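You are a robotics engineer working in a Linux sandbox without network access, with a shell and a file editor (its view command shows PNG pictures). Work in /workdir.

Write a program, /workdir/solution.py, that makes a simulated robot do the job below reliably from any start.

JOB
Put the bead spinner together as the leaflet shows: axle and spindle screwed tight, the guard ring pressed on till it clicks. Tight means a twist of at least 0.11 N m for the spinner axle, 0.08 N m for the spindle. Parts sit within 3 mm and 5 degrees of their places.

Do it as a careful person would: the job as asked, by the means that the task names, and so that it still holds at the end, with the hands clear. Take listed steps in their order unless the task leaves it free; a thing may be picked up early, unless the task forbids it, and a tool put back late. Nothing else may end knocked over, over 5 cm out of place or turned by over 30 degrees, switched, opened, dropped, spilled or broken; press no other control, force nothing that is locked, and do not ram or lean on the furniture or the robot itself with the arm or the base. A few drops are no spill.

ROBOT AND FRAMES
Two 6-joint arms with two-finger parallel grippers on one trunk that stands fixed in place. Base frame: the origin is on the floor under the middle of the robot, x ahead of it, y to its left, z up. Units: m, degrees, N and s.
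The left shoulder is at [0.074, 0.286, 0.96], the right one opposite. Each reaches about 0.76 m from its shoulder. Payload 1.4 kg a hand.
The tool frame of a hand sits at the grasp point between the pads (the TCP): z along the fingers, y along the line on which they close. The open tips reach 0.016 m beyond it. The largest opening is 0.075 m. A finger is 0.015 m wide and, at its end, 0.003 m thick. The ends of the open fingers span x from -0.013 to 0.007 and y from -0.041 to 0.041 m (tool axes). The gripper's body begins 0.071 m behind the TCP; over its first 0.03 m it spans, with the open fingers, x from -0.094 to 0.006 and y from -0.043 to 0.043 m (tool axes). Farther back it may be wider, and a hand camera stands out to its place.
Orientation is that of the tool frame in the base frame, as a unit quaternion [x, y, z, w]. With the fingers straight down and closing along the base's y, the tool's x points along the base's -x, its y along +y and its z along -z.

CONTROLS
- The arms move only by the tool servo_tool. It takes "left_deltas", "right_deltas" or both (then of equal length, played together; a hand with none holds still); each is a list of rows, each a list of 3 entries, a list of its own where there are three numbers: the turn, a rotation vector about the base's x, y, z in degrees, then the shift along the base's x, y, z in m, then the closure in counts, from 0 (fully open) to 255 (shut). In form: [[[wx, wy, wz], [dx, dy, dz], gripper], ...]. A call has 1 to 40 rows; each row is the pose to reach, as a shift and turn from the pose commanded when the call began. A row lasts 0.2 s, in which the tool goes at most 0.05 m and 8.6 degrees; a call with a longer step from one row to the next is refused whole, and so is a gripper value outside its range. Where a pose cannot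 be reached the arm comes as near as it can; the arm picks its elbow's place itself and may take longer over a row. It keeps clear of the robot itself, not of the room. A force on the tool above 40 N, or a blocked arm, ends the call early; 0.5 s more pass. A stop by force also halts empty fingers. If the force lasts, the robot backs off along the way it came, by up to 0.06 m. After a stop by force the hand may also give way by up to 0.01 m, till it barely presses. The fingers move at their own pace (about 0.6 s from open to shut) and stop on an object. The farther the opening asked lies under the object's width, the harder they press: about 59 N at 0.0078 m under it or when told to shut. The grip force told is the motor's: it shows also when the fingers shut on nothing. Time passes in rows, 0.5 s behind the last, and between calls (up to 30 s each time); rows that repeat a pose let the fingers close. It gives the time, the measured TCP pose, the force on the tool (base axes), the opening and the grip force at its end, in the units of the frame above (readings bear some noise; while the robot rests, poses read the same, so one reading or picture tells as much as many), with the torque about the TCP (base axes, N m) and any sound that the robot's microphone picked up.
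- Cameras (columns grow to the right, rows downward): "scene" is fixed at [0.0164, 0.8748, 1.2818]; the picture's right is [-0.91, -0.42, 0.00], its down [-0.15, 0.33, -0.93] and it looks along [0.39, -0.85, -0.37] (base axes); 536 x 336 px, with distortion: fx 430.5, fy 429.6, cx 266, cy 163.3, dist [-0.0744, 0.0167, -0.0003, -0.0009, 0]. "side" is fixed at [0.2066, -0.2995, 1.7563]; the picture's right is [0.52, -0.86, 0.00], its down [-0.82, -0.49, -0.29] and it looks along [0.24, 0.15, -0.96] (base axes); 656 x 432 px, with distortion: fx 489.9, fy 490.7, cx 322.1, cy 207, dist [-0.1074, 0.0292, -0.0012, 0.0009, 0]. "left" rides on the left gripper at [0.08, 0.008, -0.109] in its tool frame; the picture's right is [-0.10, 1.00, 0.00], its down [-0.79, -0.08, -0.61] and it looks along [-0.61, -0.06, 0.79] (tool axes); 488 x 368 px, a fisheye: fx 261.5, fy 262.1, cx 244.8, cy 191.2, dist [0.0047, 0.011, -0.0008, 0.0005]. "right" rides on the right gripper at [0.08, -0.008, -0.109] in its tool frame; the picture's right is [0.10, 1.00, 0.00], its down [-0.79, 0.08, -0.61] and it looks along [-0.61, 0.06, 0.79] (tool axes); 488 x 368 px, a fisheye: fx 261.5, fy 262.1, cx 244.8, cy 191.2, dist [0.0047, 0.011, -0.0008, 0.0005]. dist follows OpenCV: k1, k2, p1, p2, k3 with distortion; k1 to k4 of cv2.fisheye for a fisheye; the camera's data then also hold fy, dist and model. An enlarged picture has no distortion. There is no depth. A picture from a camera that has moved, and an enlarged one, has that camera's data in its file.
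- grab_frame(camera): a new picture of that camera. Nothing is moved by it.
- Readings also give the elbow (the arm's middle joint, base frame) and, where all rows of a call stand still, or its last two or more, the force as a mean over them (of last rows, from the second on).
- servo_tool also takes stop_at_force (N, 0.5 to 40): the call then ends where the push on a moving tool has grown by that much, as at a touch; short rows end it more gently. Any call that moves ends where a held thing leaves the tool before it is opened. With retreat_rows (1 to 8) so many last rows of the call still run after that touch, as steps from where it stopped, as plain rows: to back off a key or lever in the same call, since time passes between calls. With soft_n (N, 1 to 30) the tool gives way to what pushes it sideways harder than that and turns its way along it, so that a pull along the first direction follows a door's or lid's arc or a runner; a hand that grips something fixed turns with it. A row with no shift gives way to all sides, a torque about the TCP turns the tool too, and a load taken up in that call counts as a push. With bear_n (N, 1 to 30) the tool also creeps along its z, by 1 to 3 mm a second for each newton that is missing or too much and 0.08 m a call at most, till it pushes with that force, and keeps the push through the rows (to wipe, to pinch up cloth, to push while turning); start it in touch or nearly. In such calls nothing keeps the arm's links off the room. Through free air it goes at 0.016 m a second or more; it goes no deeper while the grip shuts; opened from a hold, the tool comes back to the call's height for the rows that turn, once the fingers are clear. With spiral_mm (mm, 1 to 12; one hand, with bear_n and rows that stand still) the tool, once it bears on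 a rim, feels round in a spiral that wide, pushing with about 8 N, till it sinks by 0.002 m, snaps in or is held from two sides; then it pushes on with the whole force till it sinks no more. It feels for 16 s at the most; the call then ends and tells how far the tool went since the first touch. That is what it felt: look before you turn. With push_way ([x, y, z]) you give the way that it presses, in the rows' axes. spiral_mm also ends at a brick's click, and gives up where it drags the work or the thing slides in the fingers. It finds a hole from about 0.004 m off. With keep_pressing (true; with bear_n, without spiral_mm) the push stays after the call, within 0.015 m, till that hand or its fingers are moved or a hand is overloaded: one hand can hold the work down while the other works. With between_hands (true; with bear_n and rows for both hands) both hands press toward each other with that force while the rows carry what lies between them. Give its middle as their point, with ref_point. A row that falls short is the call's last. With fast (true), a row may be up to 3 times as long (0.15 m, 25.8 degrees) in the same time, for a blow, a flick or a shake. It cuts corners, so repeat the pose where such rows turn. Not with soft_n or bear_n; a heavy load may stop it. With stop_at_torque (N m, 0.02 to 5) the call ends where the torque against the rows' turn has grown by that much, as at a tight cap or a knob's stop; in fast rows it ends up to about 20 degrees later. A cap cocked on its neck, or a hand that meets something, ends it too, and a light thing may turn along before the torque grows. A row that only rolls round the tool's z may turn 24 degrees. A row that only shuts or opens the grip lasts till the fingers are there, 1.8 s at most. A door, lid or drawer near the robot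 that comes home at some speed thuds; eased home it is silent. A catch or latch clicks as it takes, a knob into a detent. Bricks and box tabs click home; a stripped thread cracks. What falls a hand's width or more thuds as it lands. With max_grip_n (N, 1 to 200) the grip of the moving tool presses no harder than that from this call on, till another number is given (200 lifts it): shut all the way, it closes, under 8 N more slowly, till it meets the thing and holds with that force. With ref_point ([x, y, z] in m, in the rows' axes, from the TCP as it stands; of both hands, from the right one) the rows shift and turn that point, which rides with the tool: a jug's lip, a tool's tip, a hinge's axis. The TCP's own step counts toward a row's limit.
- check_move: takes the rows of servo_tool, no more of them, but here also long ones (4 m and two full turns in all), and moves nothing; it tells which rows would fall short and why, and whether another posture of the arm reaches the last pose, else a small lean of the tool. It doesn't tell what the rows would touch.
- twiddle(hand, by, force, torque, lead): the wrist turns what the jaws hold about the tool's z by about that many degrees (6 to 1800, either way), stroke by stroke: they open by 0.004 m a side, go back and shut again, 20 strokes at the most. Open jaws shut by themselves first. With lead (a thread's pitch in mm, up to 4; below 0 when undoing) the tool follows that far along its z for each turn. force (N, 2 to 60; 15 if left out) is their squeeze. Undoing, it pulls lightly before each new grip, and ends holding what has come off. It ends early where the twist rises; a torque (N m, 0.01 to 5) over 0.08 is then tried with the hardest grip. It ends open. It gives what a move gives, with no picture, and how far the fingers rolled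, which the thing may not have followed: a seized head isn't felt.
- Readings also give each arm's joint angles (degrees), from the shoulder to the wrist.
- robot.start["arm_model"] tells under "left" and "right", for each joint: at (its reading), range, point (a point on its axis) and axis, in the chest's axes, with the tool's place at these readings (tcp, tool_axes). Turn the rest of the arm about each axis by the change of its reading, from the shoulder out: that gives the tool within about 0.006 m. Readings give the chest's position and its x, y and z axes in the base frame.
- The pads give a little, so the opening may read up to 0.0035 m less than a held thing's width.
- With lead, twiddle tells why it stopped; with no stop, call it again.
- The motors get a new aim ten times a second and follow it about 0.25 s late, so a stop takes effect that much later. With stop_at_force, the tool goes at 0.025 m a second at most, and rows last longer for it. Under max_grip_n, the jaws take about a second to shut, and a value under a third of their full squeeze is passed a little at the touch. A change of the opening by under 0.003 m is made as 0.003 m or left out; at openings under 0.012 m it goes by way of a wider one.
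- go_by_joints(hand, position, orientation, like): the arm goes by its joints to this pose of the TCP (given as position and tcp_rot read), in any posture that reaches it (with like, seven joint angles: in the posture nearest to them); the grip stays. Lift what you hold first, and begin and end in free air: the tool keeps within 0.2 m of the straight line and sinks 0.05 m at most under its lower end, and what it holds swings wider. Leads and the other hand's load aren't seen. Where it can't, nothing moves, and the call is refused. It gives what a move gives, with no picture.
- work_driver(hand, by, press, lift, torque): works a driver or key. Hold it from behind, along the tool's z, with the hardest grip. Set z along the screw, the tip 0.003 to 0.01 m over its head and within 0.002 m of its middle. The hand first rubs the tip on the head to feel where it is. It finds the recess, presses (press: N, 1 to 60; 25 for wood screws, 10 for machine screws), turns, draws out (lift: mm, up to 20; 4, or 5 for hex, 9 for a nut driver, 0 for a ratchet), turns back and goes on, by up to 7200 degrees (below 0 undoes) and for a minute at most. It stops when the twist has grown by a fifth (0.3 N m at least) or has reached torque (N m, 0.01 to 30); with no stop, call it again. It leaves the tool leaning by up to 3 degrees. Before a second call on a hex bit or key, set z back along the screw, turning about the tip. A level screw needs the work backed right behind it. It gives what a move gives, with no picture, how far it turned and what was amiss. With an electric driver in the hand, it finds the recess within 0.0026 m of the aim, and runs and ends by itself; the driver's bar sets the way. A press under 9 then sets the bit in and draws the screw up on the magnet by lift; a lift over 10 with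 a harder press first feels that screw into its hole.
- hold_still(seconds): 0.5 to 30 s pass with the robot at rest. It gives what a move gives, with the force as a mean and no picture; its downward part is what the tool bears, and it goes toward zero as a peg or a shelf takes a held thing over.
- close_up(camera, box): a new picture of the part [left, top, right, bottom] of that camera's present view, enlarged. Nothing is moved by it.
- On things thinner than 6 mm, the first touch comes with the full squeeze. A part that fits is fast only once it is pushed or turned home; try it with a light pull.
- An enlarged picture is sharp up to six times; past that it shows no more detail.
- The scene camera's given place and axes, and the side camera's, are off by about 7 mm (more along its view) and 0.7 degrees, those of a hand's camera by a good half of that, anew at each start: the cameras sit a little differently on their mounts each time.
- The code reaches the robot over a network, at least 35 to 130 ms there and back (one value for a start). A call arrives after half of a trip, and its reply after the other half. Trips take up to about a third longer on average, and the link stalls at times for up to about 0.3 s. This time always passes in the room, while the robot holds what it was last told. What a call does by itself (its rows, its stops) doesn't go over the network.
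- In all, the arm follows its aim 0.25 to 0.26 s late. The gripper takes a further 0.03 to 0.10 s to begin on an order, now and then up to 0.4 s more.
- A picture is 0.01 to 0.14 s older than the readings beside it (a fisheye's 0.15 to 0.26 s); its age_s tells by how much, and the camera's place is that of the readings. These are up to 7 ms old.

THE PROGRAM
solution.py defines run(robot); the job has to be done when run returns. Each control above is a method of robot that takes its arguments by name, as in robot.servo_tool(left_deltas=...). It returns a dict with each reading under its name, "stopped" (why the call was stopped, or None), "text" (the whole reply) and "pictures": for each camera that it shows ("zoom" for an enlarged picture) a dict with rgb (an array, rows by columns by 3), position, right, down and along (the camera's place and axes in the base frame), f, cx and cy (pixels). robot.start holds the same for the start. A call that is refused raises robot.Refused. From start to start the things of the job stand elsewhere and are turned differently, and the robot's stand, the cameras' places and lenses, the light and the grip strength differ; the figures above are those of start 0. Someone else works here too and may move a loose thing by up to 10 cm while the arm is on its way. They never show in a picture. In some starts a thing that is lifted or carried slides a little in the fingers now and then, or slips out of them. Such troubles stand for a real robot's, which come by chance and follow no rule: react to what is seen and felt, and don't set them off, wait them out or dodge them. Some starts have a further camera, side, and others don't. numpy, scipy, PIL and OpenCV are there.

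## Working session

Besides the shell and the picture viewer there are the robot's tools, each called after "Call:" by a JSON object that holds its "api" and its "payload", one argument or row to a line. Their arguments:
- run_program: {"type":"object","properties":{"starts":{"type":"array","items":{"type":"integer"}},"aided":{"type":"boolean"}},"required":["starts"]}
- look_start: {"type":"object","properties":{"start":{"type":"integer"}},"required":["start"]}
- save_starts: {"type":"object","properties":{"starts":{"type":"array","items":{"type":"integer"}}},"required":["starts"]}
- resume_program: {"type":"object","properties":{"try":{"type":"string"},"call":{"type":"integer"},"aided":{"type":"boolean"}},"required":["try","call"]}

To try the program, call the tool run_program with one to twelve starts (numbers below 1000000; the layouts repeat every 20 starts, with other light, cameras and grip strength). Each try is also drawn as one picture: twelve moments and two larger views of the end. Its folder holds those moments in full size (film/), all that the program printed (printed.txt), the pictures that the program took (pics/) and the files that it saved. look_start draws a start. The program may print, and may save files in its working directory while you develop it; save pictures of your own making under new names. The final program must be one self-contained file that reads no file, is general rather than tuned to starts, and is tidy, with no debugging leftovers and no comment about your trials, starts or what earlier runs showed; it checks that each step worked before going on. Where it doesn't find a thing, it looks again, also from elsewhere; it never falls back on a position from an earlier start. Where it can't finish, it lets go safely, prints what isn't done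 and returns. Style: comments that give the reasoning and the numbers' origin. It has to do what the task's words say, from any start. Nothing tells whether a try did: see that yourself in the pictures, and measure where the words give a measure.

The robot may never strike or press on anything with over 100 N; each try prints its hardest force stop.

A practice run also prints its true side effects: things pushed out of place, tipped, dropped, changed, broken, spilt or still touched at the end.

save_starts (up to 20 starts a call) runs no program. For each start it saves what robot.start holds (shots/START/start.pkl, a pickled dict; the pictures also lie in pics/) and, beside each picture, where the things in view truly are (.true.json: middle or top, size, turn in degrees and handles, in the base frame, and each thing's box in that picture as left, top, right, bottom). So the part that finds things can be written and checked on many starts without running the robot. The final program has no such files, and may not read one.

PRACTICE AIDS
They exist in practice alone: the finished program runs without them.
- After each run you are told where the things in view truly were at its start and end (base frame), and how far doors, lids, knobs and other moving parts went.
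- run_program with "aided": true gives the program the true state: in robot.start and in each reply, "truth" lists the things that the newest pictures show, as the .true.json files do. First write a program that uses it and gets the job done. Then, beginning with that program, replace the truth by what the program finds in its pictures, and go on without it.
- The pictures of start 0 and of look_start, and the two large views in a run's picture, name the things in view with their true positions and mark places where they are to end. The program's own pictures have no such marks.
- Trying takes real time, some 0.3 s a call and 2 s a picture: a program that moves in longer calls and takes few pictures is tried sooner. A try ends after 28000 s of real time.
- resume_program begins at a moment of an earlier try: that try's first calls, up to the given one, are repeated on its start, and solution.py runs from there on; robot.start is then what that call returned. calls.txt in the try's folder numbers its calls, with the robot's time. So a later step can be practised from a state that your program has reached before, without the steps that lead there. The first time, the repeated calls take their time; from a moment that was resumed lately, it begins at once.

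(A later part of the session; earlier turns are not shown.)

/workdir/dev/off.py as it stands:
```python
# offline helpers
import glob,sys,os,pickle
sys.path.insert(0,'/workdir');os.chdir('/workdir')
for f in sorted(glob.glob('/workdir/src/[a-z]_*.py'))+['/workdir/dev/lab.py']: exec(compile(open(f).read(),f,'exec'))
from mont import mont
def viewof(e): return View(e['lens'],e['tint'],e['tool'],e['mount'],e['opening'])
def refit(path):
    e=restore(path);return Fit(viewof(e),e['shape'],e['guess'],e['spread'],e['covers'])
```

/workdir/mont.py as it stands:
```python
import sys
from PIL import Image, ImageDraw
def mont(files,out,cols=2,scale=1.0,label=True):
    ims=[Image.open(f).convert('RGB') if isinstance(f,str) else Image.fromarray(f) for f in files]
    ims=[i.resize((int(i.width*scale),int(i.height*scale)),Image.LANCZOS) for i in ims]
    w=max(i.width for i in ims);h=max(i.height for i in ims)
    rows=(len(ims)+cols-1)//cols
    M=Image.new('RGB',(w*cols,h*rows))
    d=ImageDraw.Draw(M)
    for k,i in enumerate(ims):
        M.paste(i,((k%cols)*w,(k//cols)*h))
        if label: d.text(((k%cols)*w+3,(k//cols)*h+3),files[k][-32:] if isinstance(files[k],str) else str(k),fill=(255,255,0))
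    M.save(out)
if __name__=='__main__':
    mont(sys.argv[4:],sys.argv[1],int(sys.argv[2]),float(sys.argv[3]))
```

Call:
{"api": "run_program", "payload": {
  "starts": [312,313,314,315,316,317,318,319,320,321,322,323]
}}

```text
start 312: the program ran to its end; ended at 1099 s after 566 calls; force stops 0; side effects: none; picture: runs/066_start312/film.png
truly, at the start (base frame, m): spinner foot middle [0.568, 0.029, 0.75], turned -93.0 degrees; ball bearing middle [0.514, -0.125, 0.768], turned 90.0 degrees; ball bearing middle [0.43, -0.125, 0.768], turned 90.0 degrees; spacer sleeve middle [0.472, -0.125, 0.773], turned 90.0 degrees; spinner bowl middle [0.461, 0.234, 0.77], turned -180.0 degrees; beading needle middle [0.601, -0.128, 0.796], turned 110.0 degrees; spinner axle middle [0.48, -0.21, 0.753], turned 72.0 degrees; guard ring middle [0.423, 0.091, 0.752], turned -77.0 degrees; spindle middle [0.413, -0.042, 0.75], turned -163.0 degrees; brake cheek middle [0.458, -0.365, 0.774], turned -93.0 degrees; peg block middle [0.52, -0.125, 0.755], turned -90.0 degrees; plain cheek middle [0.528, -0.365, 0.771], turned -86.0 degrees; brake cheek middle [0.458, -0.445, 0.774], turned -87.0 degrees; coil bridge middle [0.603, -0.325, 0.779], turned 3.0 degrees; plain cheek middle [0.528, -0.445, 0.771], turned -94.0 degrees; coil bridge middle [0.603, -0.435, 0.779], turned -3.0 degrees
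truly, at the end (base frame, m): spinner foot middle [0.562, 0.035, 0.75], turned -101.0 degrees; ball bearing middle [0.567, 0.057, 0.8], turned 121.0 degrees; ball bearing middle [0.567, 0.057, 0.778], turned -103.0 degrees; spacer sleeve middle [0.567, 0.057, 0.789], turned -149.0 degrees; spinner bowl middle [0.566, 0.058, 0.803], turned 64.0 degrees; beading needle middle [0.557, -0.029, 0.797], turned -99.0 degrees; guard ring middle [0.566, 0.058, 0.814], turned -171.0 degrees; spindle middle [0.566, 0.058, 0.858], turned -156.0 degrees; brake cheek middle [0.458, -0.445, 0.774], turned -87.0 degrees; brake cheek middle [0.458, -0.365, 0.774], turned -93.0 degrees; seed bead dish middle [0.433, -0.57, 0.753], turned 90.0 degrees; plain cheek middle [0.528, -0.445, 0.771], turned -94.0 degrees; plain cheek middle [0.528, -0.365, 0.771], turned -86.0 degrees; coil bridge middle [0.603, -0.435, 0.779], turned -3.0 degrees; coil bridge middle [0.603, -0.325, 0.779], turned 3.0 degrees
The bead spinner is put together.

start 313: the program ran to its end; ended at 1264 s after 661 calls; force stops 0; side effects: none; picture: runs/066_start313/film.png
truly, at the start (base frame, m): spinner foot middle [0.513, -0.073, 0.75], turned -90.0 degrees; ball bearing middle [0.439, -0.205, 0.768], turned 84.0 degrees; ball bearing middle [0.356, -0.197, 0.768], turned 84.0 degrees; spacer sleeve middle [0.398, -0.201, 0.773], turned 84.0 degrees; spinner bowl middle [0.519, 0.103, 0.77], turned 96.0 degrees; beading needle middle [0.526, -0.217, 0.796], turned 104.0 degrees; spinner axle middle [0.481, -0.29, 0.753], turned -160.0 degrees; guard ring middle [0.387, 0.066, 0.752], turned 90.0 degrees; spindle middle [0.381, -0.051, 0.75], turned -176.0 degrees;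 peg block middle [0.445, -0.206, 0.755], turned -96.0 degrees; brake cheek middle [0.408, -0.465, 0.774], turned -93.0 degrees; plain cheek middle [0.478, -0.465, 0.771], turned -86.0 degrees; coil bridge middle [0.553, -0.425, 0.779], turned 3.0 degrees; brake cheek middle [0.408, -0.545, 0.774], turned -87.0 degrees; plain cheek middle [0.478, -0.545, 0.771], turned -94.0 degrees; leaflet middle [0.692, -0.091, 0.873], turned -90.0 degrees
truly, at the end (base frame, m): spinner foot middle [0.511, -0.07, 0.75], turned -96.0 degrees; ball bearing middle [0.513, -0.047, 0.8], turned 165.0 degrees; ball bearing middle [0.513, -0.047, 0.778], turned -149.0 degrees; spacer sleeve middle [0.513, -0.047, 0.789], turned 166.0 degrees; spinner bowl middle [0.513, -0.047, 0.803], turned 66.0 degrees; beading needle middle [0.511, -0.133, 0.797], turned -96.0 degrees; spinner axle middle [0.513, -0.047, 0.779], turned -152.0 degrees; guard ring middle [0.513, -0.047, 0.814], turned 27.0 degrees; spindle middle [0.513, -0.047, 0.858], turned 88.0 degrees; brake cheek middle [0.408, -0.465, 0.774], turned -93.0 degrees; brake cheek middle [0.408, -0.545, 0.774], turned -87.0 degrees; plain cheek middle [0.478, -0.465, 0.771], turned -86.0 degrees; plain cheek middle [0.478, -0.545, 0.771], turned -94.0 degrees; seed bead dish middle [0.383, -0.67, 0.753], turned 90.0 degrees; coil bridge middle [0.553, -0.425, 0.779], turned 3.0 degrees; peg block middle [0.446, -0.205, 0.755], turned -95.0 degrees
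The bead spinner is put together.

start 314: the program ran to its end; ended at 1095 s after 565 calls; force stops 0; side effects: none; picture: runs/066_start314/film.png
truly, at the start (base frame, m): spinner foot middle [0.514, -0.091, 0.75], turned -92.0 degrees; ball bearing middle [0.456, -0.277, 0.768], turned 86.0 degrees; ball bearing middle [0.372, -0.272, 0.768], turned 86.0 degrees; spacer sleeve middle [0.414, -0.274, 0.773], turned 86.0 degrees; spinner bowl middle [0.525, 0.126, 0.77], turned 86.0 degrees; beading needle middle [0.543, -0.285, 0.796], turned 106.0 degrees; spinner axle middle [0.364, -0.023, 0.753], turned 105.0 degrees; guard ring middle [0.385, 0.099, 0.752], turned -104.0 degrees; spindle middle [0.393, -0.138, 0.75], turned -78.0 degrees; peg block middle [0.462, -0.278, 0.755], turned -94.0 degrees; brake cheek middle [0.408, -0.465, 0.774], turned -93.0 degrees; plain cheek middle [0.478, -0.465, 0.771], turned -86.0 degrees; coil bridge middle [0.553, -0.425, 0.779], turned 3.0 degrees; brake cheek middle [0.408, -0.545, 0.774], turned -87.0 degrees; leaflet middle [0.692, -0.077, 0.873], turned -89.0 degrees; plain cheek middle [0.478, -0.545, 0.771], turned -94.0 degrees
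truly, at the end (base frame, m): spinner foot middle [0.508, -0.086, 0.75], turned -98.0 degrees; ball bearing middle [0.511, -0.063, 0.8], turned 67.0 degrees; ball bearing middle [0.511, -0.063, 0.778], turned 105.0 degrees; spacer sleeve middle [0.511, -0.063, 0.789], turned 16.0 degrees; spinner bowl middle [0.511, -0.063, 0.803], turned 70.0 degrees; beading needle middle [0.506, -0.149, 0.797], turned -97.0 degrees; spinner axle middle [0.511, -0.064, 0.779], turned -152.0 degrees; guard ring middle [0.511, -0.063, 0.814], turned -161.0 degrees; spindle middle [0.511, -0.063, 0.858], turned 164.0 degrees; brake cheek middle [0.408, -0.465, 0.774], turned -93.0 degrees; brake cheek middle [0.408, -0.545, 0.774], turned -87.0 degrees; plain cheek middle [0.478, -0.465, 0.771], turned -86.0 degrees; plain cheek middle [0.478, -0.545, 0.771], turned -94.0 degrees; peg block middle [0.461, -0.278, 0.755], turned -94.0 degrees; seed bead dish middle [0.383, -0.67, 0.753], turned 90.0 degrees; coil bridge middle [0.553, -0.425, 0.779], turned 3.0 degrees
The bead spinner is put together.

start 315: the program ran to its end; ended at 1079 s after 554 calls; force stops 0; side effects: none; picture: runs/066_start315/film.png
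truly, at the start (base frame, m): spinner foot middle [0.556, -0.039, 0.75], turned -87.0 degrees; ball bearing middle [0.49, -0.178, 0.768], turned 85.0 degrees; ball bearing middle [0.407, -0.17, 0.768], turned 85.0 degrees; spacer sleeve middle [0.448, -0.174, 0.773], turned 85.0 degrees; spinner bowl middle [0.562, 0.131, 0.77], turned 91.0 degrees; beading needle middle [0.577, -0.188, 0.796], turned 105.0 degrees; spinner axle middle [0.411, -0.084, 0.753], turned 62.0 degrees; guard ring middle [0.418, 0.151, 0.752], turned 127.0 degrees; spindle middle [0.411, 0.015, 0.75], turned 110.0 degrees; peg block middle [0.496, -0.178, 0.755], turned -95.0 degrees; brake cheek middle [0.458, -0.415, 0.774], turned -93.0 degrees; plain cheek middle [0.528, -0.415, 0.771], turned -86.0 degrees; coil bridge middle [0.603, -0.375, 0.779], turned 3.0 degrees; brake cheek middle [0.458, -0.495, 0.774], turned -87.0 degrees; plain cheek middle [0.528, -0.495, 0.771], turned -94.0 degrees; coil bridge middle [0.603, -0.485, 0.779], turned -3.0 degrees
truly, at the end (base frame, m): spinner foot middle [0.553, -0.036, 0.75], turned -90.0 degrees; ball bearing middle [0.552, -0.012, 0.8], turned 119.0 degrees; ball bearing middle [0.553, -0.012, 0.778], turned 74.0 degrees; spinner bowl middle [0.552, -0.013, 0.803], turned 80.0 degrees; beading needle middle [0.56, -0.098, 0.797], turned -89.0 degrees; spinner axle middle [0.552, -0.013, 0.779], turned -169.0 degrees; guard ring middle [0.552, -0.013, 0.814], turned 61.0 degrees; spindle middle [0.552, -0.013, 0.858], turned -127.0 degrees; brake cheek middle [0.458, -0.415, 0.774], turned -93.0 degrees; brake cheek middle [0.458, -0.495, 0.774], turned -87.0 degrees; plain cheek middle [0.528, -0.415, 0.771], turned -86.0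 degrees; seed bead dish middle [0.433, -0.62, 0.753], turned 90.0 degrees; plain cheek middle [0.528, -0.495, 0.771], turned -94.0 degrees; peg block middle [0.495, -0.18, 0.755], turned -95.0 degrees; coil bridge middle [0.603, -0.375, 0.779], turned 3.0 degrees; coil bridge middle [0.603, -0.485, 0.779], turned -3.0 degrees
Trouble: the right arm cannot reach there
The bead spinner is put together.

start 316: the program ran to its end; ended at 1287 s after 636 calls; force stops 0; side effects: none; picture: runs/066_start316/film.png
truly, at the start (base frame, m): spinner foot middle [0.419, 0.041, 0.75], turned -90.0 degrees; ball bearing middle [0.367, -0.168, 0.768], turned 76.0 degrees; ball bearing middle [0.286, -0.148, 0.768], turned 76.0 degrees; spacer sleeve middle [0.327, -0.158, 0.773], turned 76.0 degrees; spinner bowl middle [0.42, 0.214, 0.77], turned 91.0 degrees; beading needle middle [0.452, -0.191, 0.796], turned 96.0 degrees; spinner axle middle [0.256, -0.023, 0.753], turned -172.0 degrees; guard ring middle [0.262, 0.081, 0.752], turned 101.0 degrees; spindle middle [0.304, 0.217, 0.75], turned -172.0 degrees; peg block middle [0.373, -0.169, 0.755], turned -104.0 degrees; coil bridge middle [0.453, -0.325, 0.779], turned 3.0 degrees; brake cheek middle [0.308, -0.365, 0.774], turned -93.0 degrees; plain cheek middle [0.378, -0.365, 0.771], turned -86.0 degrees; leaflet middle [0.599, 0.064, 0.873], turned -91.0 degrees; brake cheek middle [0.308, -0.445, 0.774], turned -87.0 degrees; plain cheek middle [0.378, -0.445, 0.771], turned -94.0 degrees
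truly, at the end (base frame, m): spinner foot middle [0.415, 0.044, 0.75], turned -95.0 degrees; ball bearing middle [0.417, 0.067, 0.8], turned 110.0 degrees; ball bearing middle [0.417, 0.067, 0.778], turned -30.0 degrees; spacer sleeve middle [0.417, 0.067, 0.789], turned -30.0 degrees; spinner bowl middle [0.417, 0.068, 0.803], turned 28.0 degrees; beading needle middle [0.416, -0.019, 0.797], turned -94.0 degrees; spinner axle middle [0.417, 0.067, 0.779], turned -177.0 degrees; guard ring middle [0.417, 0.068, 0.814], turned 129.0 degrees; spindle middle [0.417, 0.068, 0.858], turned 69.0 degrees; brake cheek middle [0.308, -0.445, 0.774], turned -87.0 degrees; brake cheek middle [0.308, -0.365, 0.774], turned -93.0 degrees; plain cheek middle [0.378, -0.445, 0.771], turned -94.0 degrees; plain cheek middle [0.378, -0.365, 0.771], turned -86.0 degrees; seed bead dish middle [0.283, -0.57, 0.753], turned 90.0 degrees; coil bridge middle [0.453, -0.435, 0.779], turned -3.0 degrees; coil bridge middle [0.453, -0.325, 0.779], turned 3.0 degrees
The bead spinner is put together.

start 317: the program ran to its end; ended at 1108 s after 559 calls; force stops 0; side effects: none; picture: runs/066_start317/film.png
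truly, at the start (base frame, m): spinner foot middle [0.554, -0.022, 0.75], turned -91.0 degrees; ball bearing middle [0.512, -0.18, 0.768], turned 90.0 degrees; ball bearing middle [0.428, -0.18, 0.768], turned 90.0 degrees; spacer sleeve middle [0.47, -0.18, 0.773], turned 90.0 degrees; spinner bowl middle [0.583, 0.138, 0.77], turned 93.0 degrees; beading needle middle [0.599, -0.182, 0.796], turned 110.0 degrees; spinner axle middle [0.488, -0.278, 0.753], turned 70.0 degrees; guard ring middle [0.413, 0.055, 0.752], turned 11.0 degrees; spindle middle [0.498, 0.22, 0.75], turned 101.0 degrees; peg block middle [0.518, -0.18, 0.755], turned -90.0 degrees; brake cheek middle [0.458, -0.415, 0.774], turned -93.0 degrees; plain cheek middle [0.528, -0.415, 0.771], turned -86.0 degrees; coil bridge middle [0.603, -0.375, 0.779], turned 3.0 degrees; brake cheek middle [0.458, -0.495, 0.774], turned -87.0 degrees; plain cheek middle [0.528, -0.495, 0.771], turned -94.0 degrees; coil bridge middle [0.603, -0.485, 0.779], turned -3.0 degrees
truly, at the end (base frame, m): spinner foot middle [0.552, -0.024, 0.75], turned -91.0 degrees; ball bearing middle [0.552, -0.001, 0.8], turned 151.0 degrees; ball bearing middle [0.552, -0.001, 0.778], turned -22.0 degrees; spacer sleeve middle [0.552, -0.001, 0.789], turned -158.0 degrees; spinner bowl middle [0.552, -0.001, 0.803], turned 28.0 degrees; beading needle middle [0.558, -0.088, 0.797], turned -91.0 degrees; spinner axle middle [0.552, -0.001, 0.779], turned -163.0 degrees; guard ring middle [0.552, -0.001, 0.814], turned -66.0 degrees; spindle middle [0.552, -0.002, 0.858], turned 147.0 degrees; brake cheek middle [0.458, -0.415, 0.774], turned -93.0 degrees; brake cheek middle [0.458, -0.495, 0.774], turned -87.0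 degrees; plain cheek middle [0.528, -0.415, 0.771], turned -86.0 degrees; seed bead dish middle [0.433, -0.62, 0.753], turned 90.0 degrees; plain cheek middle [0.528, -0.495, 0.771], turned -94.0 degrees; coil bridge middle [0.603, -0.375, 0.779], turned 3.0 degrees; coil bridge middle [0.603, -0.485, 0.779], turned -3.0 degrees
Trouble: the right arm cannot reach there
Trouble: the right arm cannot reach there
The bead spinner is put together.

start 318: the program ran to its end; ended at 1169 s after 583 calls; force stops 0; side effects: none; picture: runs/066_start318/film.png
truly, at the start (base frame, m): spinner foot middle [0.476, 0.051, 0.75], turned -90.0 degrees; ball bearing middle [0.397, -0.133, 0.768], turned 82.0 degrees; ball bearing middle [0.314, -0.121, 0.768], turned 82.0 degrees; spacer sleeve middle [0.355, -0.127, 0.773], turned 82.0 degrees; spinner bowl middle [0.468, 0.225, 0.77], turned 106.0 degrees; beading needle middle [0.483, -0.147, 0.796], turned 102.0 degrees; spinner axle middle [0.393, -0.224, 0.753], turned -44.0 degrees; guard ring middle [0.335, 0.122, 0.752], turned 178.0 degrees; spindle middle [0.353, 0.008, 0.75], turned 82.0 degrees; peg block middle [0.403, -0.133, 0.755], turned -98.0 degrees; brake cheek middle [0.358, -0.365, 0.774], turned -93.0 degrees; plain cheek middle [0.428, -0.365, 0.771], turned -86.0 degrees; coil bridge middle [0.503, -0.325, 0.779], turned 3.0 degrees; brake cheek middle [0.358, -0.445, 0.774], turned -87.0 degrees; plain cheek middle [0.428, -0.445, 0.771], turned -94.0 degrees; coil bridge middle [0.503, -0.435, 0.779], turned -3.0 degrees
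truly, at the end (base frame, m): spinner foot middle [0.473, 0.055, 0.75], turned -93.0 degrees; ball bearing middle [0.474, 0.078, 0.8], turned 130.0 degrees; ball bearing middle [0.474, 0.078, 0.778], turned 175.0 degrees; spacer sleeve middle [0.474, 0.078, 0.789], turned 130.0 degrees; spinner bowl middle [0.474, 0.078, 0.803], turned 85.0 degrees; beading needle middle [0.476, -0.008, 0.797], turned -92.0 degrees; spinner axle middle [0.474, 0.078, 0.779], turned 177.0 degrees; guard ring middle [0.474, 0.078, 0.814], turned -127.0 degrees; spindle middle [0.474, 0.078, 0.858], turned 156.0 degrees; brake cheek middle [0.358, -0.445, 0.774], turned -87.0 degrees; brake cheek middle [0.358, -0.365, 0.774], turned -93.0 degrees; plain cheek middle [0.428, -0.445, 0.771], turned -94.0 degrees; plain cheek middle [0.428, -0.365, 0.771], turned -86.0 degrees; seed bead dish middle [0.333, -0.57, 0.753], turned 90.0 degrees; coil bridge middle [0.503, -0.435, 0.779], turned -3.0 degrees; coil bridge middle [0.503, -0.325, 0.779], turned 3.0 degrees
The bead spinner is put together.

start 319: the program ran to its end; ended at 1327 s after 699 calls; force stops 0; side effects: none; picture: runs/066_start319/film.png
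truly, at the start (base frame, m): spinner foot middle [0.567, -0.106, 0.75], turned -93.0 degrees; ball bearing middle [0.513, -0.25, 0.768], turned 87.0 degrees; ball bearing middle [0.429, -0.246, 0.768], turned 87.0 degrees; spacer sleeve middle [0.471, -0.248, 0.773], turned 87.0 degrees; spinner bowl middle [0.566, 0.077, 0.77], turned 71.0 degrees; beading needle middle [0.6, -0.256, 0.796], turned 107.0 degrees; spinner axle middle [0.389, -0.361, 0.753], turned -103.0 degrees; guard ring middle [0.422, 0.098, 0.752], turned -84.0 degrees; spindle middle [0.429, -0.046, 0.75], turned 139.0 degrees; peg block middle [0.519, -0.25, 0.755], turned -93.0 degrees; brake cheek middle [0.458, -0.465, 0.774], turned -93.0 degrees; plain cheek middle [0.528, -0.465, 0.771], turned -86.0 degrees; coil bridge middle [0.603, -0.425, 0.779], turned 3.0 degrees; brake cheek middle [0.458, -0.545, 0.774], turned -87.0 degrees; plain cheek middle [0.528, -0.545, 0.771], turned -94.0 degrees
truly, at the end (base frame, m): spinner foot middle [0.56, -0.099, 0.75], turned -97.0 degrees; ball bearing middle [0.563, -0.076, 0.8], turned 169.0 degrees; ball bearing middle [0.563, -0.077, 0.778], turned 119.0 degrees; spacer sleeve middle [0.563, -0.077, 0.789], turned 74.0 degrees; spinner bowl middle [0.563, -0.077, 0.803], turned -15.0 degrees; beading needle middle [0.559, -0.163, 0.797], turned -97.0 degrees; spinner axle middle [0.563, -0.077, 0.779], turned -173.0 degrees; guard ring middle [0.563, -0.077, 0.814], turned -117.0 degrees; spindle middle [0.563, -0.077, 0.858], turned 116.0 degrees; brake cheek middle [0.458, -0.465, 0.774], turned -93.0 degrees; brake cheek middle [0.458, -0.545, 0.774], turned -87.0 degrees; plain cheek middle [0.528, -0.465, 0.771], turned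 -86.0 degrees; plain cheek middle [0.528, -0.545, 0.771], turned -94.0 degrees; seed bead dish middle [0.433, -0.67, 0.753], turned 90.0 degrees; peg block middle [0.519, -0.249, 0.755], turned -92.0 degrees; coil bridge middle [0.603, -0.425, 0.779], turned 3.0 degrees
Trouble: the second bearing is not where it should be
Trouble: the place for the bowl is not to be seen
Trouble: the place for the bowl is not to be seen
Trouble: the place for the bowl is not to be seen
Trouble: the place for the bowl is not to be seen
Trouble: the place for the bowl is not to be seen
The bead spinner is put together.

start 320: the program ran to its end; ended at 1019 s after 522 calls; force stops 0; side effects: none; picture: runs/066_start320/film.png
truly, at the start (base frame, m): spinner foot middle [0.55, -0.082, 0.75], turned -90.0 degrees; ball bearing middle [0.482, -0.247, 0.768], turned 85.0 degrees; ball bearing middle [0.398, -0.24, 0.768], turned 85.0 degrees; spacer sleeve middle [0.44, -0.244, 0.773], turned 85.0 degrees; spinner bowl middle [0.546, 0.103, 0.77], turned 86.0 degrees; beading needle middle [0.569, -0.257, 0.796], turned 105.0 degrees; spinner axle middle [0.556, -0.364, 0.753], turned 120.0 degrees; guard ring middle [0.397, 0.102, 0.752], turned 81.0 degrees; spindle middle [0.393, -0.148, 0.75], turned 144.0 degrees; brake cheek middle [0.458, -0.545, 0.774], turned -87.0 degrees; seed bead dish middle [0.433, -0.67, 0.753], turned 90.0 degrees; brake cheek middle [0.458, -0.465, 0.774], turned -93.0 degrees; plain cheek middle [0.528, -0.545, 0.771], turned -94.0 degrees; plain cheek middle [0.528, -0.465, 0.771], turned -86.0 degrees; warp spool middle [0.433, -0.87, 0.758], turned 90.0 degrees; coil bridge middle [0.603, -0.535, 0.779], turned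 -3.0 degrees
truly, at the end (base frame, m): spinner foot middle [0.542, -0.077, 0.75], turned -92.0 degrees; ball bearing middle [0.543, -0.053, 0.8], turned 109.0 degrees; ball bearing middle [0.543, -0.053, 0.778], turned -34.0 degrees; spacer sleeve middle [0.543, -0.053, 0.789], turned -35.0 degrees; spinner bowl middle [0.543, -0.054, 0.803], turned 29.0 degrees; beading needle middle [0.547, -0.139, 0.797], turned -91.0 degrees; spinner axle middle [0.543, -0.054, 0.779], turned -175.0 degrees; guard ring middle [0.543, -0.054, 0.814], turned -17.0 degrees; spindle middle [0.543, -0.054, 0.858], turned 172.0 degrees; brake cheek middle [0.458, -0.465, 0.774], turned -93.0 degrees; brake cheek middle [0.458, -0.545, 0.774], turned -87.0 degrees; plain cheek middle [0.528, -0.465, 0.771], turned -86.0 degrees; peg block middle [0.486, -0.248, 0.755], turned -95.0 degrees; plain cheek middle [0.528, -0.545, 0.771], turned -94.0 degrees; seed bead dish middle [0.433, -0.67, 0.753], turned 90.0 degrees; coil bridge middle [0.603, -0.425, 0.779], turned 3.0 degrees
The bead spinner is put together.

start 321: the program ran to its end; ended at 1092 s after 544 calls; force stops 0; side effects: none; picture: runs/066_start321/film.png
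truly, at the start (base frame, m): spinner foot middle [0.51, -0.037, 0.75], turned -86.0 degrees; ball bearing middle [0.461, -0.223, 0.768], turned 81.0 degrees; ball bearing middle [0.378, -0.21, 0.768], turned 81.0 degrees; spacer sleeve middle [0.419, -0.217, 0.773], turned 81.0 degrees; spinner bowl middle [0.519, 0.177, 0.77], turned 93.0 degrees; beading needle middle [0.547, -0.238, 0.796], turned 101.0 degrees; spinner axle middle [0.395, 0.003, 0.753], turned 45.0 degrees; guard ring middle [0.392, 0.118, 0.752], turned 91.0 degrees; spindle middle [0.367, -0.086, 0.75], turned -91.0 degrees; peg block middle [0.467, -0.224, 0.755], turned -99.0 degrees; brake cheek middle [0.408, -0.415, 0.774], turned -93.0 degrees; plain cheek middle [0.478, -0.415, 0.771], turned -86.0 degrees; coil bridge middle [0.553, -0.375, 0.779], turned 3.0 degrees; leaflet middle [0.696, -0.055, 0.873], turned -89.0 degrees; brake cheek middle [0.408, -0.495, 0.774], turned -87.0 degrees; plain cheek middle [0.478, -0.495, 0.771], turned -94.0 degrees
truly, at the end (base frame, m): spinner foot middle [0.502, -0.029, 0.75], turned -91.0 degrees; ball bearing middle [0.503, -0.006, 0.8], turned 31.0 degrees; ball bearing middle [0.503, -0.006, 0.778], turned -143.0 degrees; spacer sleeve middle [0.503, -0.006, 0.789], turned 169.0 degrees; spinner bowl middle [0.503, -0.007, 0.803], turned 43.0 degrees; beading needle middle [0.508, -0.092, 0.797], turned -90.0 degrees; spinner axle middle [0.503, -0.006, 0.779], turned 162.0 degrees; guard ring middle [0.503, -0.007, 0.814], turned -18.0 degrees; spindle middle [0.503, -0.007, 0.858], turned 102.0 degrees; brake cheek middle [0.408, -0.415, 0.774], turned -93.0 degrees; brake cheek middle [0.408, -0.495, 0.774], turned -87.0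 degrees; plain cheek middle [0.478, -0.415, 0.771], turned -86.0 degrees; plain cheek middle [0.478, -0.495, 0.771], turned -94.0 degrees; seed bead dish middle [0.383, -0.62, 0.753], turned 90.0 degrees; peg block middle [0.466, -0.224, 0.755], turned -99.0 degrees; coil bridge middle [0.553, -0.375, 0.779], turned 3.0 degrees
The bead spinner is put together.

start 322: the program ran to its end; ended at 1768 s after 1019 calls; force stops 0; side effects: none; picture: runs/066_start322/film.png
truly, at the start (base frame, m): spinner foot middle [0.369, -0.037, 0.75], turned -72.0 degrees; ball bearing middle [0.358, -0.206, 0.768], turned 94.0 degrees; ball bearing middle [0.274, -0.211, 0.768], turned 94.0 degrees; spacer sleeve middle [0.316, -0.209, 0.773], turned 94.0 degrees; spinner bowl middle [0.431, 0.178, 0.77], turned 86.0 degrees; beading needle middle [0.445, -0.203, 0.796], turned 114.0 degrees; spinner axle middle [0.324, -0.274, 0.753], turned 11.0 degrees; guard ring middle [0.287, 0.155, 0.752], turned 90.0 degrees; spindle middle [0.237, -0.042, 0.75], turned 90.0 degrees; peg block middle [0.364, -0.206, 0.755], turned -86.0 degrees; coil bridge middle [0.453, -0.375, 0.779], turned 3.0 degrees; brake cheek middle [0.308, -0.415, 0.774], turned -93.0 degrees; plain cheek middle [0.378, -0.415, 0.771], turned -86.0 degrees; leaflet middle [0.597, -0.02, 0.873], turned -90.0 degrees; brake cheek middle [0.308, -0.495, 0.774], turned -87.0 degrees; plain cheek middle [0.378, -0.495, 0.771], turned -94.0 degrees
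truly, at the end (base frame, m): spinner foot middle [0.38, -0.022, 0.75], turned -89.0 degrees; ball bearing middle [0.38, 0.001, 0.8], turned -56.0 degrees; ball bearing middle [0.38, 0.001, 0.778], turned -56.0 degrees; spacer sleeve middle [0.38, 0.001, 0.789], turned -11.0 degrees; spinner bowl middle [0.38, 0.001, 0.803], turned -135.0 degrees; beading needle middle [0.389, -0.085, 0.797], turned -89.0 degrees; spinner axle middle [0.38, 0.001, 0.779], turned 132.0 degrees; guard ring middle [0.38, 0.001, 0.814], turned -35.0 degrees; spindle middle [0.38, 0.001, 0.858], turned 129.0 degrees; brake cheek middle [0.308, -0.415, 0.774], turned -93.0 degrees; brake cheek middle [0.308, -0.495, 0.774], turned -87.0 degrees; plain cheek middle [0.378, -0.415, 0.771], turned -86.0 degrees; plain cheek middle [0.378, -0.495, 0.771], turned -94.0 degrees; coil bridge middle [0.453, -0.375, 0.779], turned 3.0 degrees; coil bridge middle [0.453, -0.485, 0.779], turned -3.0 degrees; seed bead dish middle [0.283, -0.62, 0.753], turned 90.0 degrees
Trouble: the spindle is not as it should be in the fingers
Trouble: the spindle is not as it should be in the fingers
Trouble: the spindle is not where it should be
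Trouble: the needle does not go in
Trouble: the needle does not go in
The bead spinner is put together.

start 323: the program ran to its end; ended at 1158 s after 582 calls; force stops 0; side effects: none; picture: runs/066_start323/film.png
truly, at the start (base frame, m): spinner foot middle [0.446, -0.145, 0.75], turned -85.0 degrees; ball bearing middle [0.412, -0.28, 0.768], turned 90.0 degrees; ball bearing middle [0.328, -0.28, 0.768], turned 90.0 degrees; spacer sleeve middle [0.37, -0.28, 0.773], turned 90.0 degrees; spinner bowl middle [0.483, 0.038, 0.77], turned 89.0 degrees; beading needle middle [0.499, -0.282, 0.796], turned 110.0 degrees; spinner axle middle [0.291, -0.169, 0.753], turned -137.0 degrees; guard ring middle [0.339, 0.061, 0.752], turned 100.0 degrees; spindle middle [0.367, -0.385, 0.75], turned -109.0 degrees; peg block middle [0.418, -0.28, 0.755], turned -90.0 degrees; brake cheek middle [0.358, -0.515, 0.774], turned -93.0 degrees; plain cheek middle [0.428, -0.515, 0.771], turned -86.0 degrees; coil bridge middle [0.503, -0.475, 0.779], turned 3.0 degrees; brake cheek middle [0.358, -0.595, 0.774], turned -87.0 degrees; plain cheek middle [0.428, -0.595, 0.771], turned -94.0 degrees; coil bridge middle [0.503, -0.585, 0.779], turned -3.0 degrees
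truly, at the end (base frame, m): spinner foot middle [0.443, -0.143, 0.75], turned -87.0 degrees; ball bearing middle [0.442, -0.12, 0.8], turned 34.0 degrees; ball bearing middle [0.442, -0.12, 0.778], turned 83.0 degrees; spacer sleeve middle [0.442, -0.12, 0.789], turned 126.0 degrees; spinner bowl middle [0.442, -0.12, 0.803], turned -20.0 degrees; beading needle middle [0.454, -0.205, 0.797], turned -87.0 degrees; spinner axle middle [0.442, -0.12, 0.779], turned -71.0 degrees; guard ring middle [0.442, -0.12, 0.814], turned -33.0 degrees; spindle middle [0.442, -0.121, 0.858], turned 121.0 degrees; brake cheek middle [0.358, -0.515, 0.774], turned -93.0 degrees; brake cheek middle [0.358, -0.595, 0.774], turned -87.0 degrees; plain cheek middle [0.428, -0.515, 0.771], turned -86.0 degrees; peg block middle [0.419, -0.279, 0.755], turned -90.0 degrees; plain cheek middle [0.428, -0.595, 0.771], turned -94.0 degrees; coil bridge middle [0.503, -0.475, 0.779], turned 3.0 degrees; coil bridge middle [0.503, -0.585, 0.779], turned -3.0 degrees
The bead spinner is put together.
```

```bash
cd /workdir; cat pm.py; head -5 runs/066_start319/calls.txt; cat runs/066_start319/printed.txt | head; awk 'NR>=215 && NR<=345' runs/066_start319/calls.txt | cut -c1-60 | paste - - - | column -t -s$'\t' | cut -c1-200; ls runs/066_start319/pics | head -5
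```

```text
# pm.py RUN_startS out cols scale call call ...   : montage of the pictures taken at these calls (a-b ranges)
import sys,glob
from mont import mont
from PIL import Image
import numpy as np
run='runs/'+sys.argv[1]
calls=[int(l.split()[0]) for l in open(run+'/calls.txt') if 'grab_frame' in l or 'close_up' in l]
pics=[p for p in sorted(glob.glob(run+'/pics/*.png')) if '/000_' not in p]
assert len(calls)==len(pics),(len(calls),len(pics))
want=[]
for a in sys.argv[5:]:
    lo,hi=(map(int,a.split('-')) if '-' in a else (int(a),int(a)))
    want+=[(c,p) for c,p in zip(calls,pics) if lo<=c<=hi]
print(want)
S=int(400*float(sys.argv[4]))
ims=[]
for c,p in want:
    im=Image.open(p).convert('RGB');k=S/max(im.size);im=im.resize((int(im.width*k),int(im.height*k)),Image.LANCZOS)
    ims.append((255*(np.array(im)/255.)**0.8).astype(np.uint8))
mont(ims,'v/%s.png'%sys.argv[2],int(sys.argv[3]))
1 2.9 s servo_tool
2 5.2 s servo_tool
3 5.3 s grab_frame
4 8.8 s servo_tool
5 8.9 s grab_frame
Trouble: the second bearing is not where it should be
Trouble: the place for the bowl is not to be seen
Trouble: the place for the bowl is not to be seen
Trouble: the place for the bowl is not to be seen
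Trouble: the place for the bowl is not to be seen
Trouble: the place for the bowl is not to be seen
The bead spinner is put together.
000_left.json
000_left.png
000_right.json
000_right.png
000_scene.jsonbash: column: command not found
```

View /workdir/runs/066_start319/film.png

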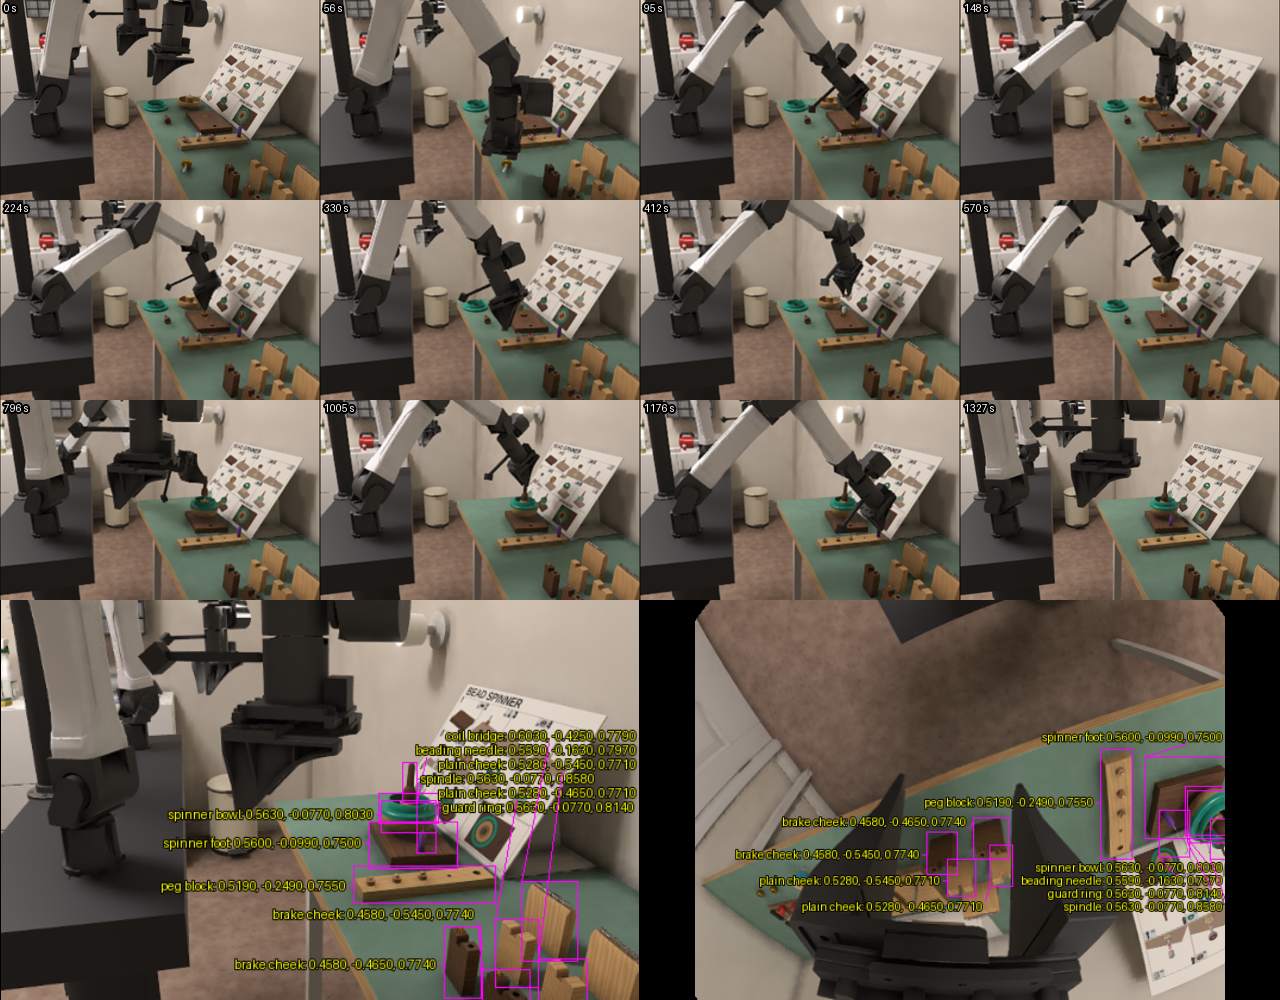

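```bash
cd /workdir && awk '$2>=375 && $2<=700 && $4!="servo_tool"{printf "%s:%s:%s ",$1,$2,substr($4,1,1)}' runs/066_start319/calls.txt; echo; cat dev/raw.py
```

```text
180:377.9:c 190:391.6:g 191:391.9:c 195:398.1:c 197:400.0:c 203:408.9:c 205:412.4:g 206:412.5:c 211:417.0:c 212:417.2:c 215:419.7:c 222:428.9:g 223:429.1:c 227:440.9:g 229:444.3:g 231:446.6:g 234:455.0:g 236:458.5:g 238:460.8:g 242:473.0:c 244:474.9:c 250:483.9:c 252:486.5:g 253:486.7:c 258:491.1:c 259:491.4:c 261:493.7:c 263:496.0:g 264:496.2:c 268:499.5:c 269:499.9:c 288:526.4:c 290:533.3:c 295:543.4:c 299:547.4:c 304:555.1:c 306:560.1:g 307:560.3:c 311:563.6:c 312:564.0:c 314:566.2:c 316:569.0:g 317:569.2:c 322:573.8:c 323:574.1:c 342:600.4:c 345:609.7:g 347:613.1:g 349:615.5:g 352:623.7:g 354:628.3:g 356:630.8:g 358:643.5:c 362:652.9:c 364:654.9:c 368:662.0:c 370:667.7:g 371:669.3:c 374:671.6:c 375:671.9:c 377:674.1:c 379:677.5:g 380:677.8:c 382:679.0:c 391:694.6:g 392:694.9:c 
exec(open('/workdir/dev/off.py').read())
import json
from PIL import Image
def rawpic(path):
    d=json.load(open(path[:-4]+'.json'));d['rgb']=np.array(Image.open(path).convert('RGB'));return d
def rawview(run,name,opening=0.03,side=None):
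    side=side or name.split('_')[1]
    s=rawpic('runs/%s/pics/000_%s.png'%(run,side));p=rawpic('runs/%s/pics/%s.png'%(run,name))
    y=1 if side=='left' else -1
    mount=camera_pose(dict(position=[0.08,0.008*y,-0.109],right=[-0.1*y,1,0],down=[-0.79,-0.08*y,-0.61],along=[-0.61,-0.06*y,0.79]))
    return View(p,table_tint(s['rgb']),camera_pose(p)@inv(mount),mount,opening)
```

```bash
cd /workdir && python pm.py 066_start319 a 4 0.8 205-223 252-269 >/dev/null; python pm.py 066_start319 b 4 0.8 306-323 370-382 > /dev/null
```

```text
(no output)
```

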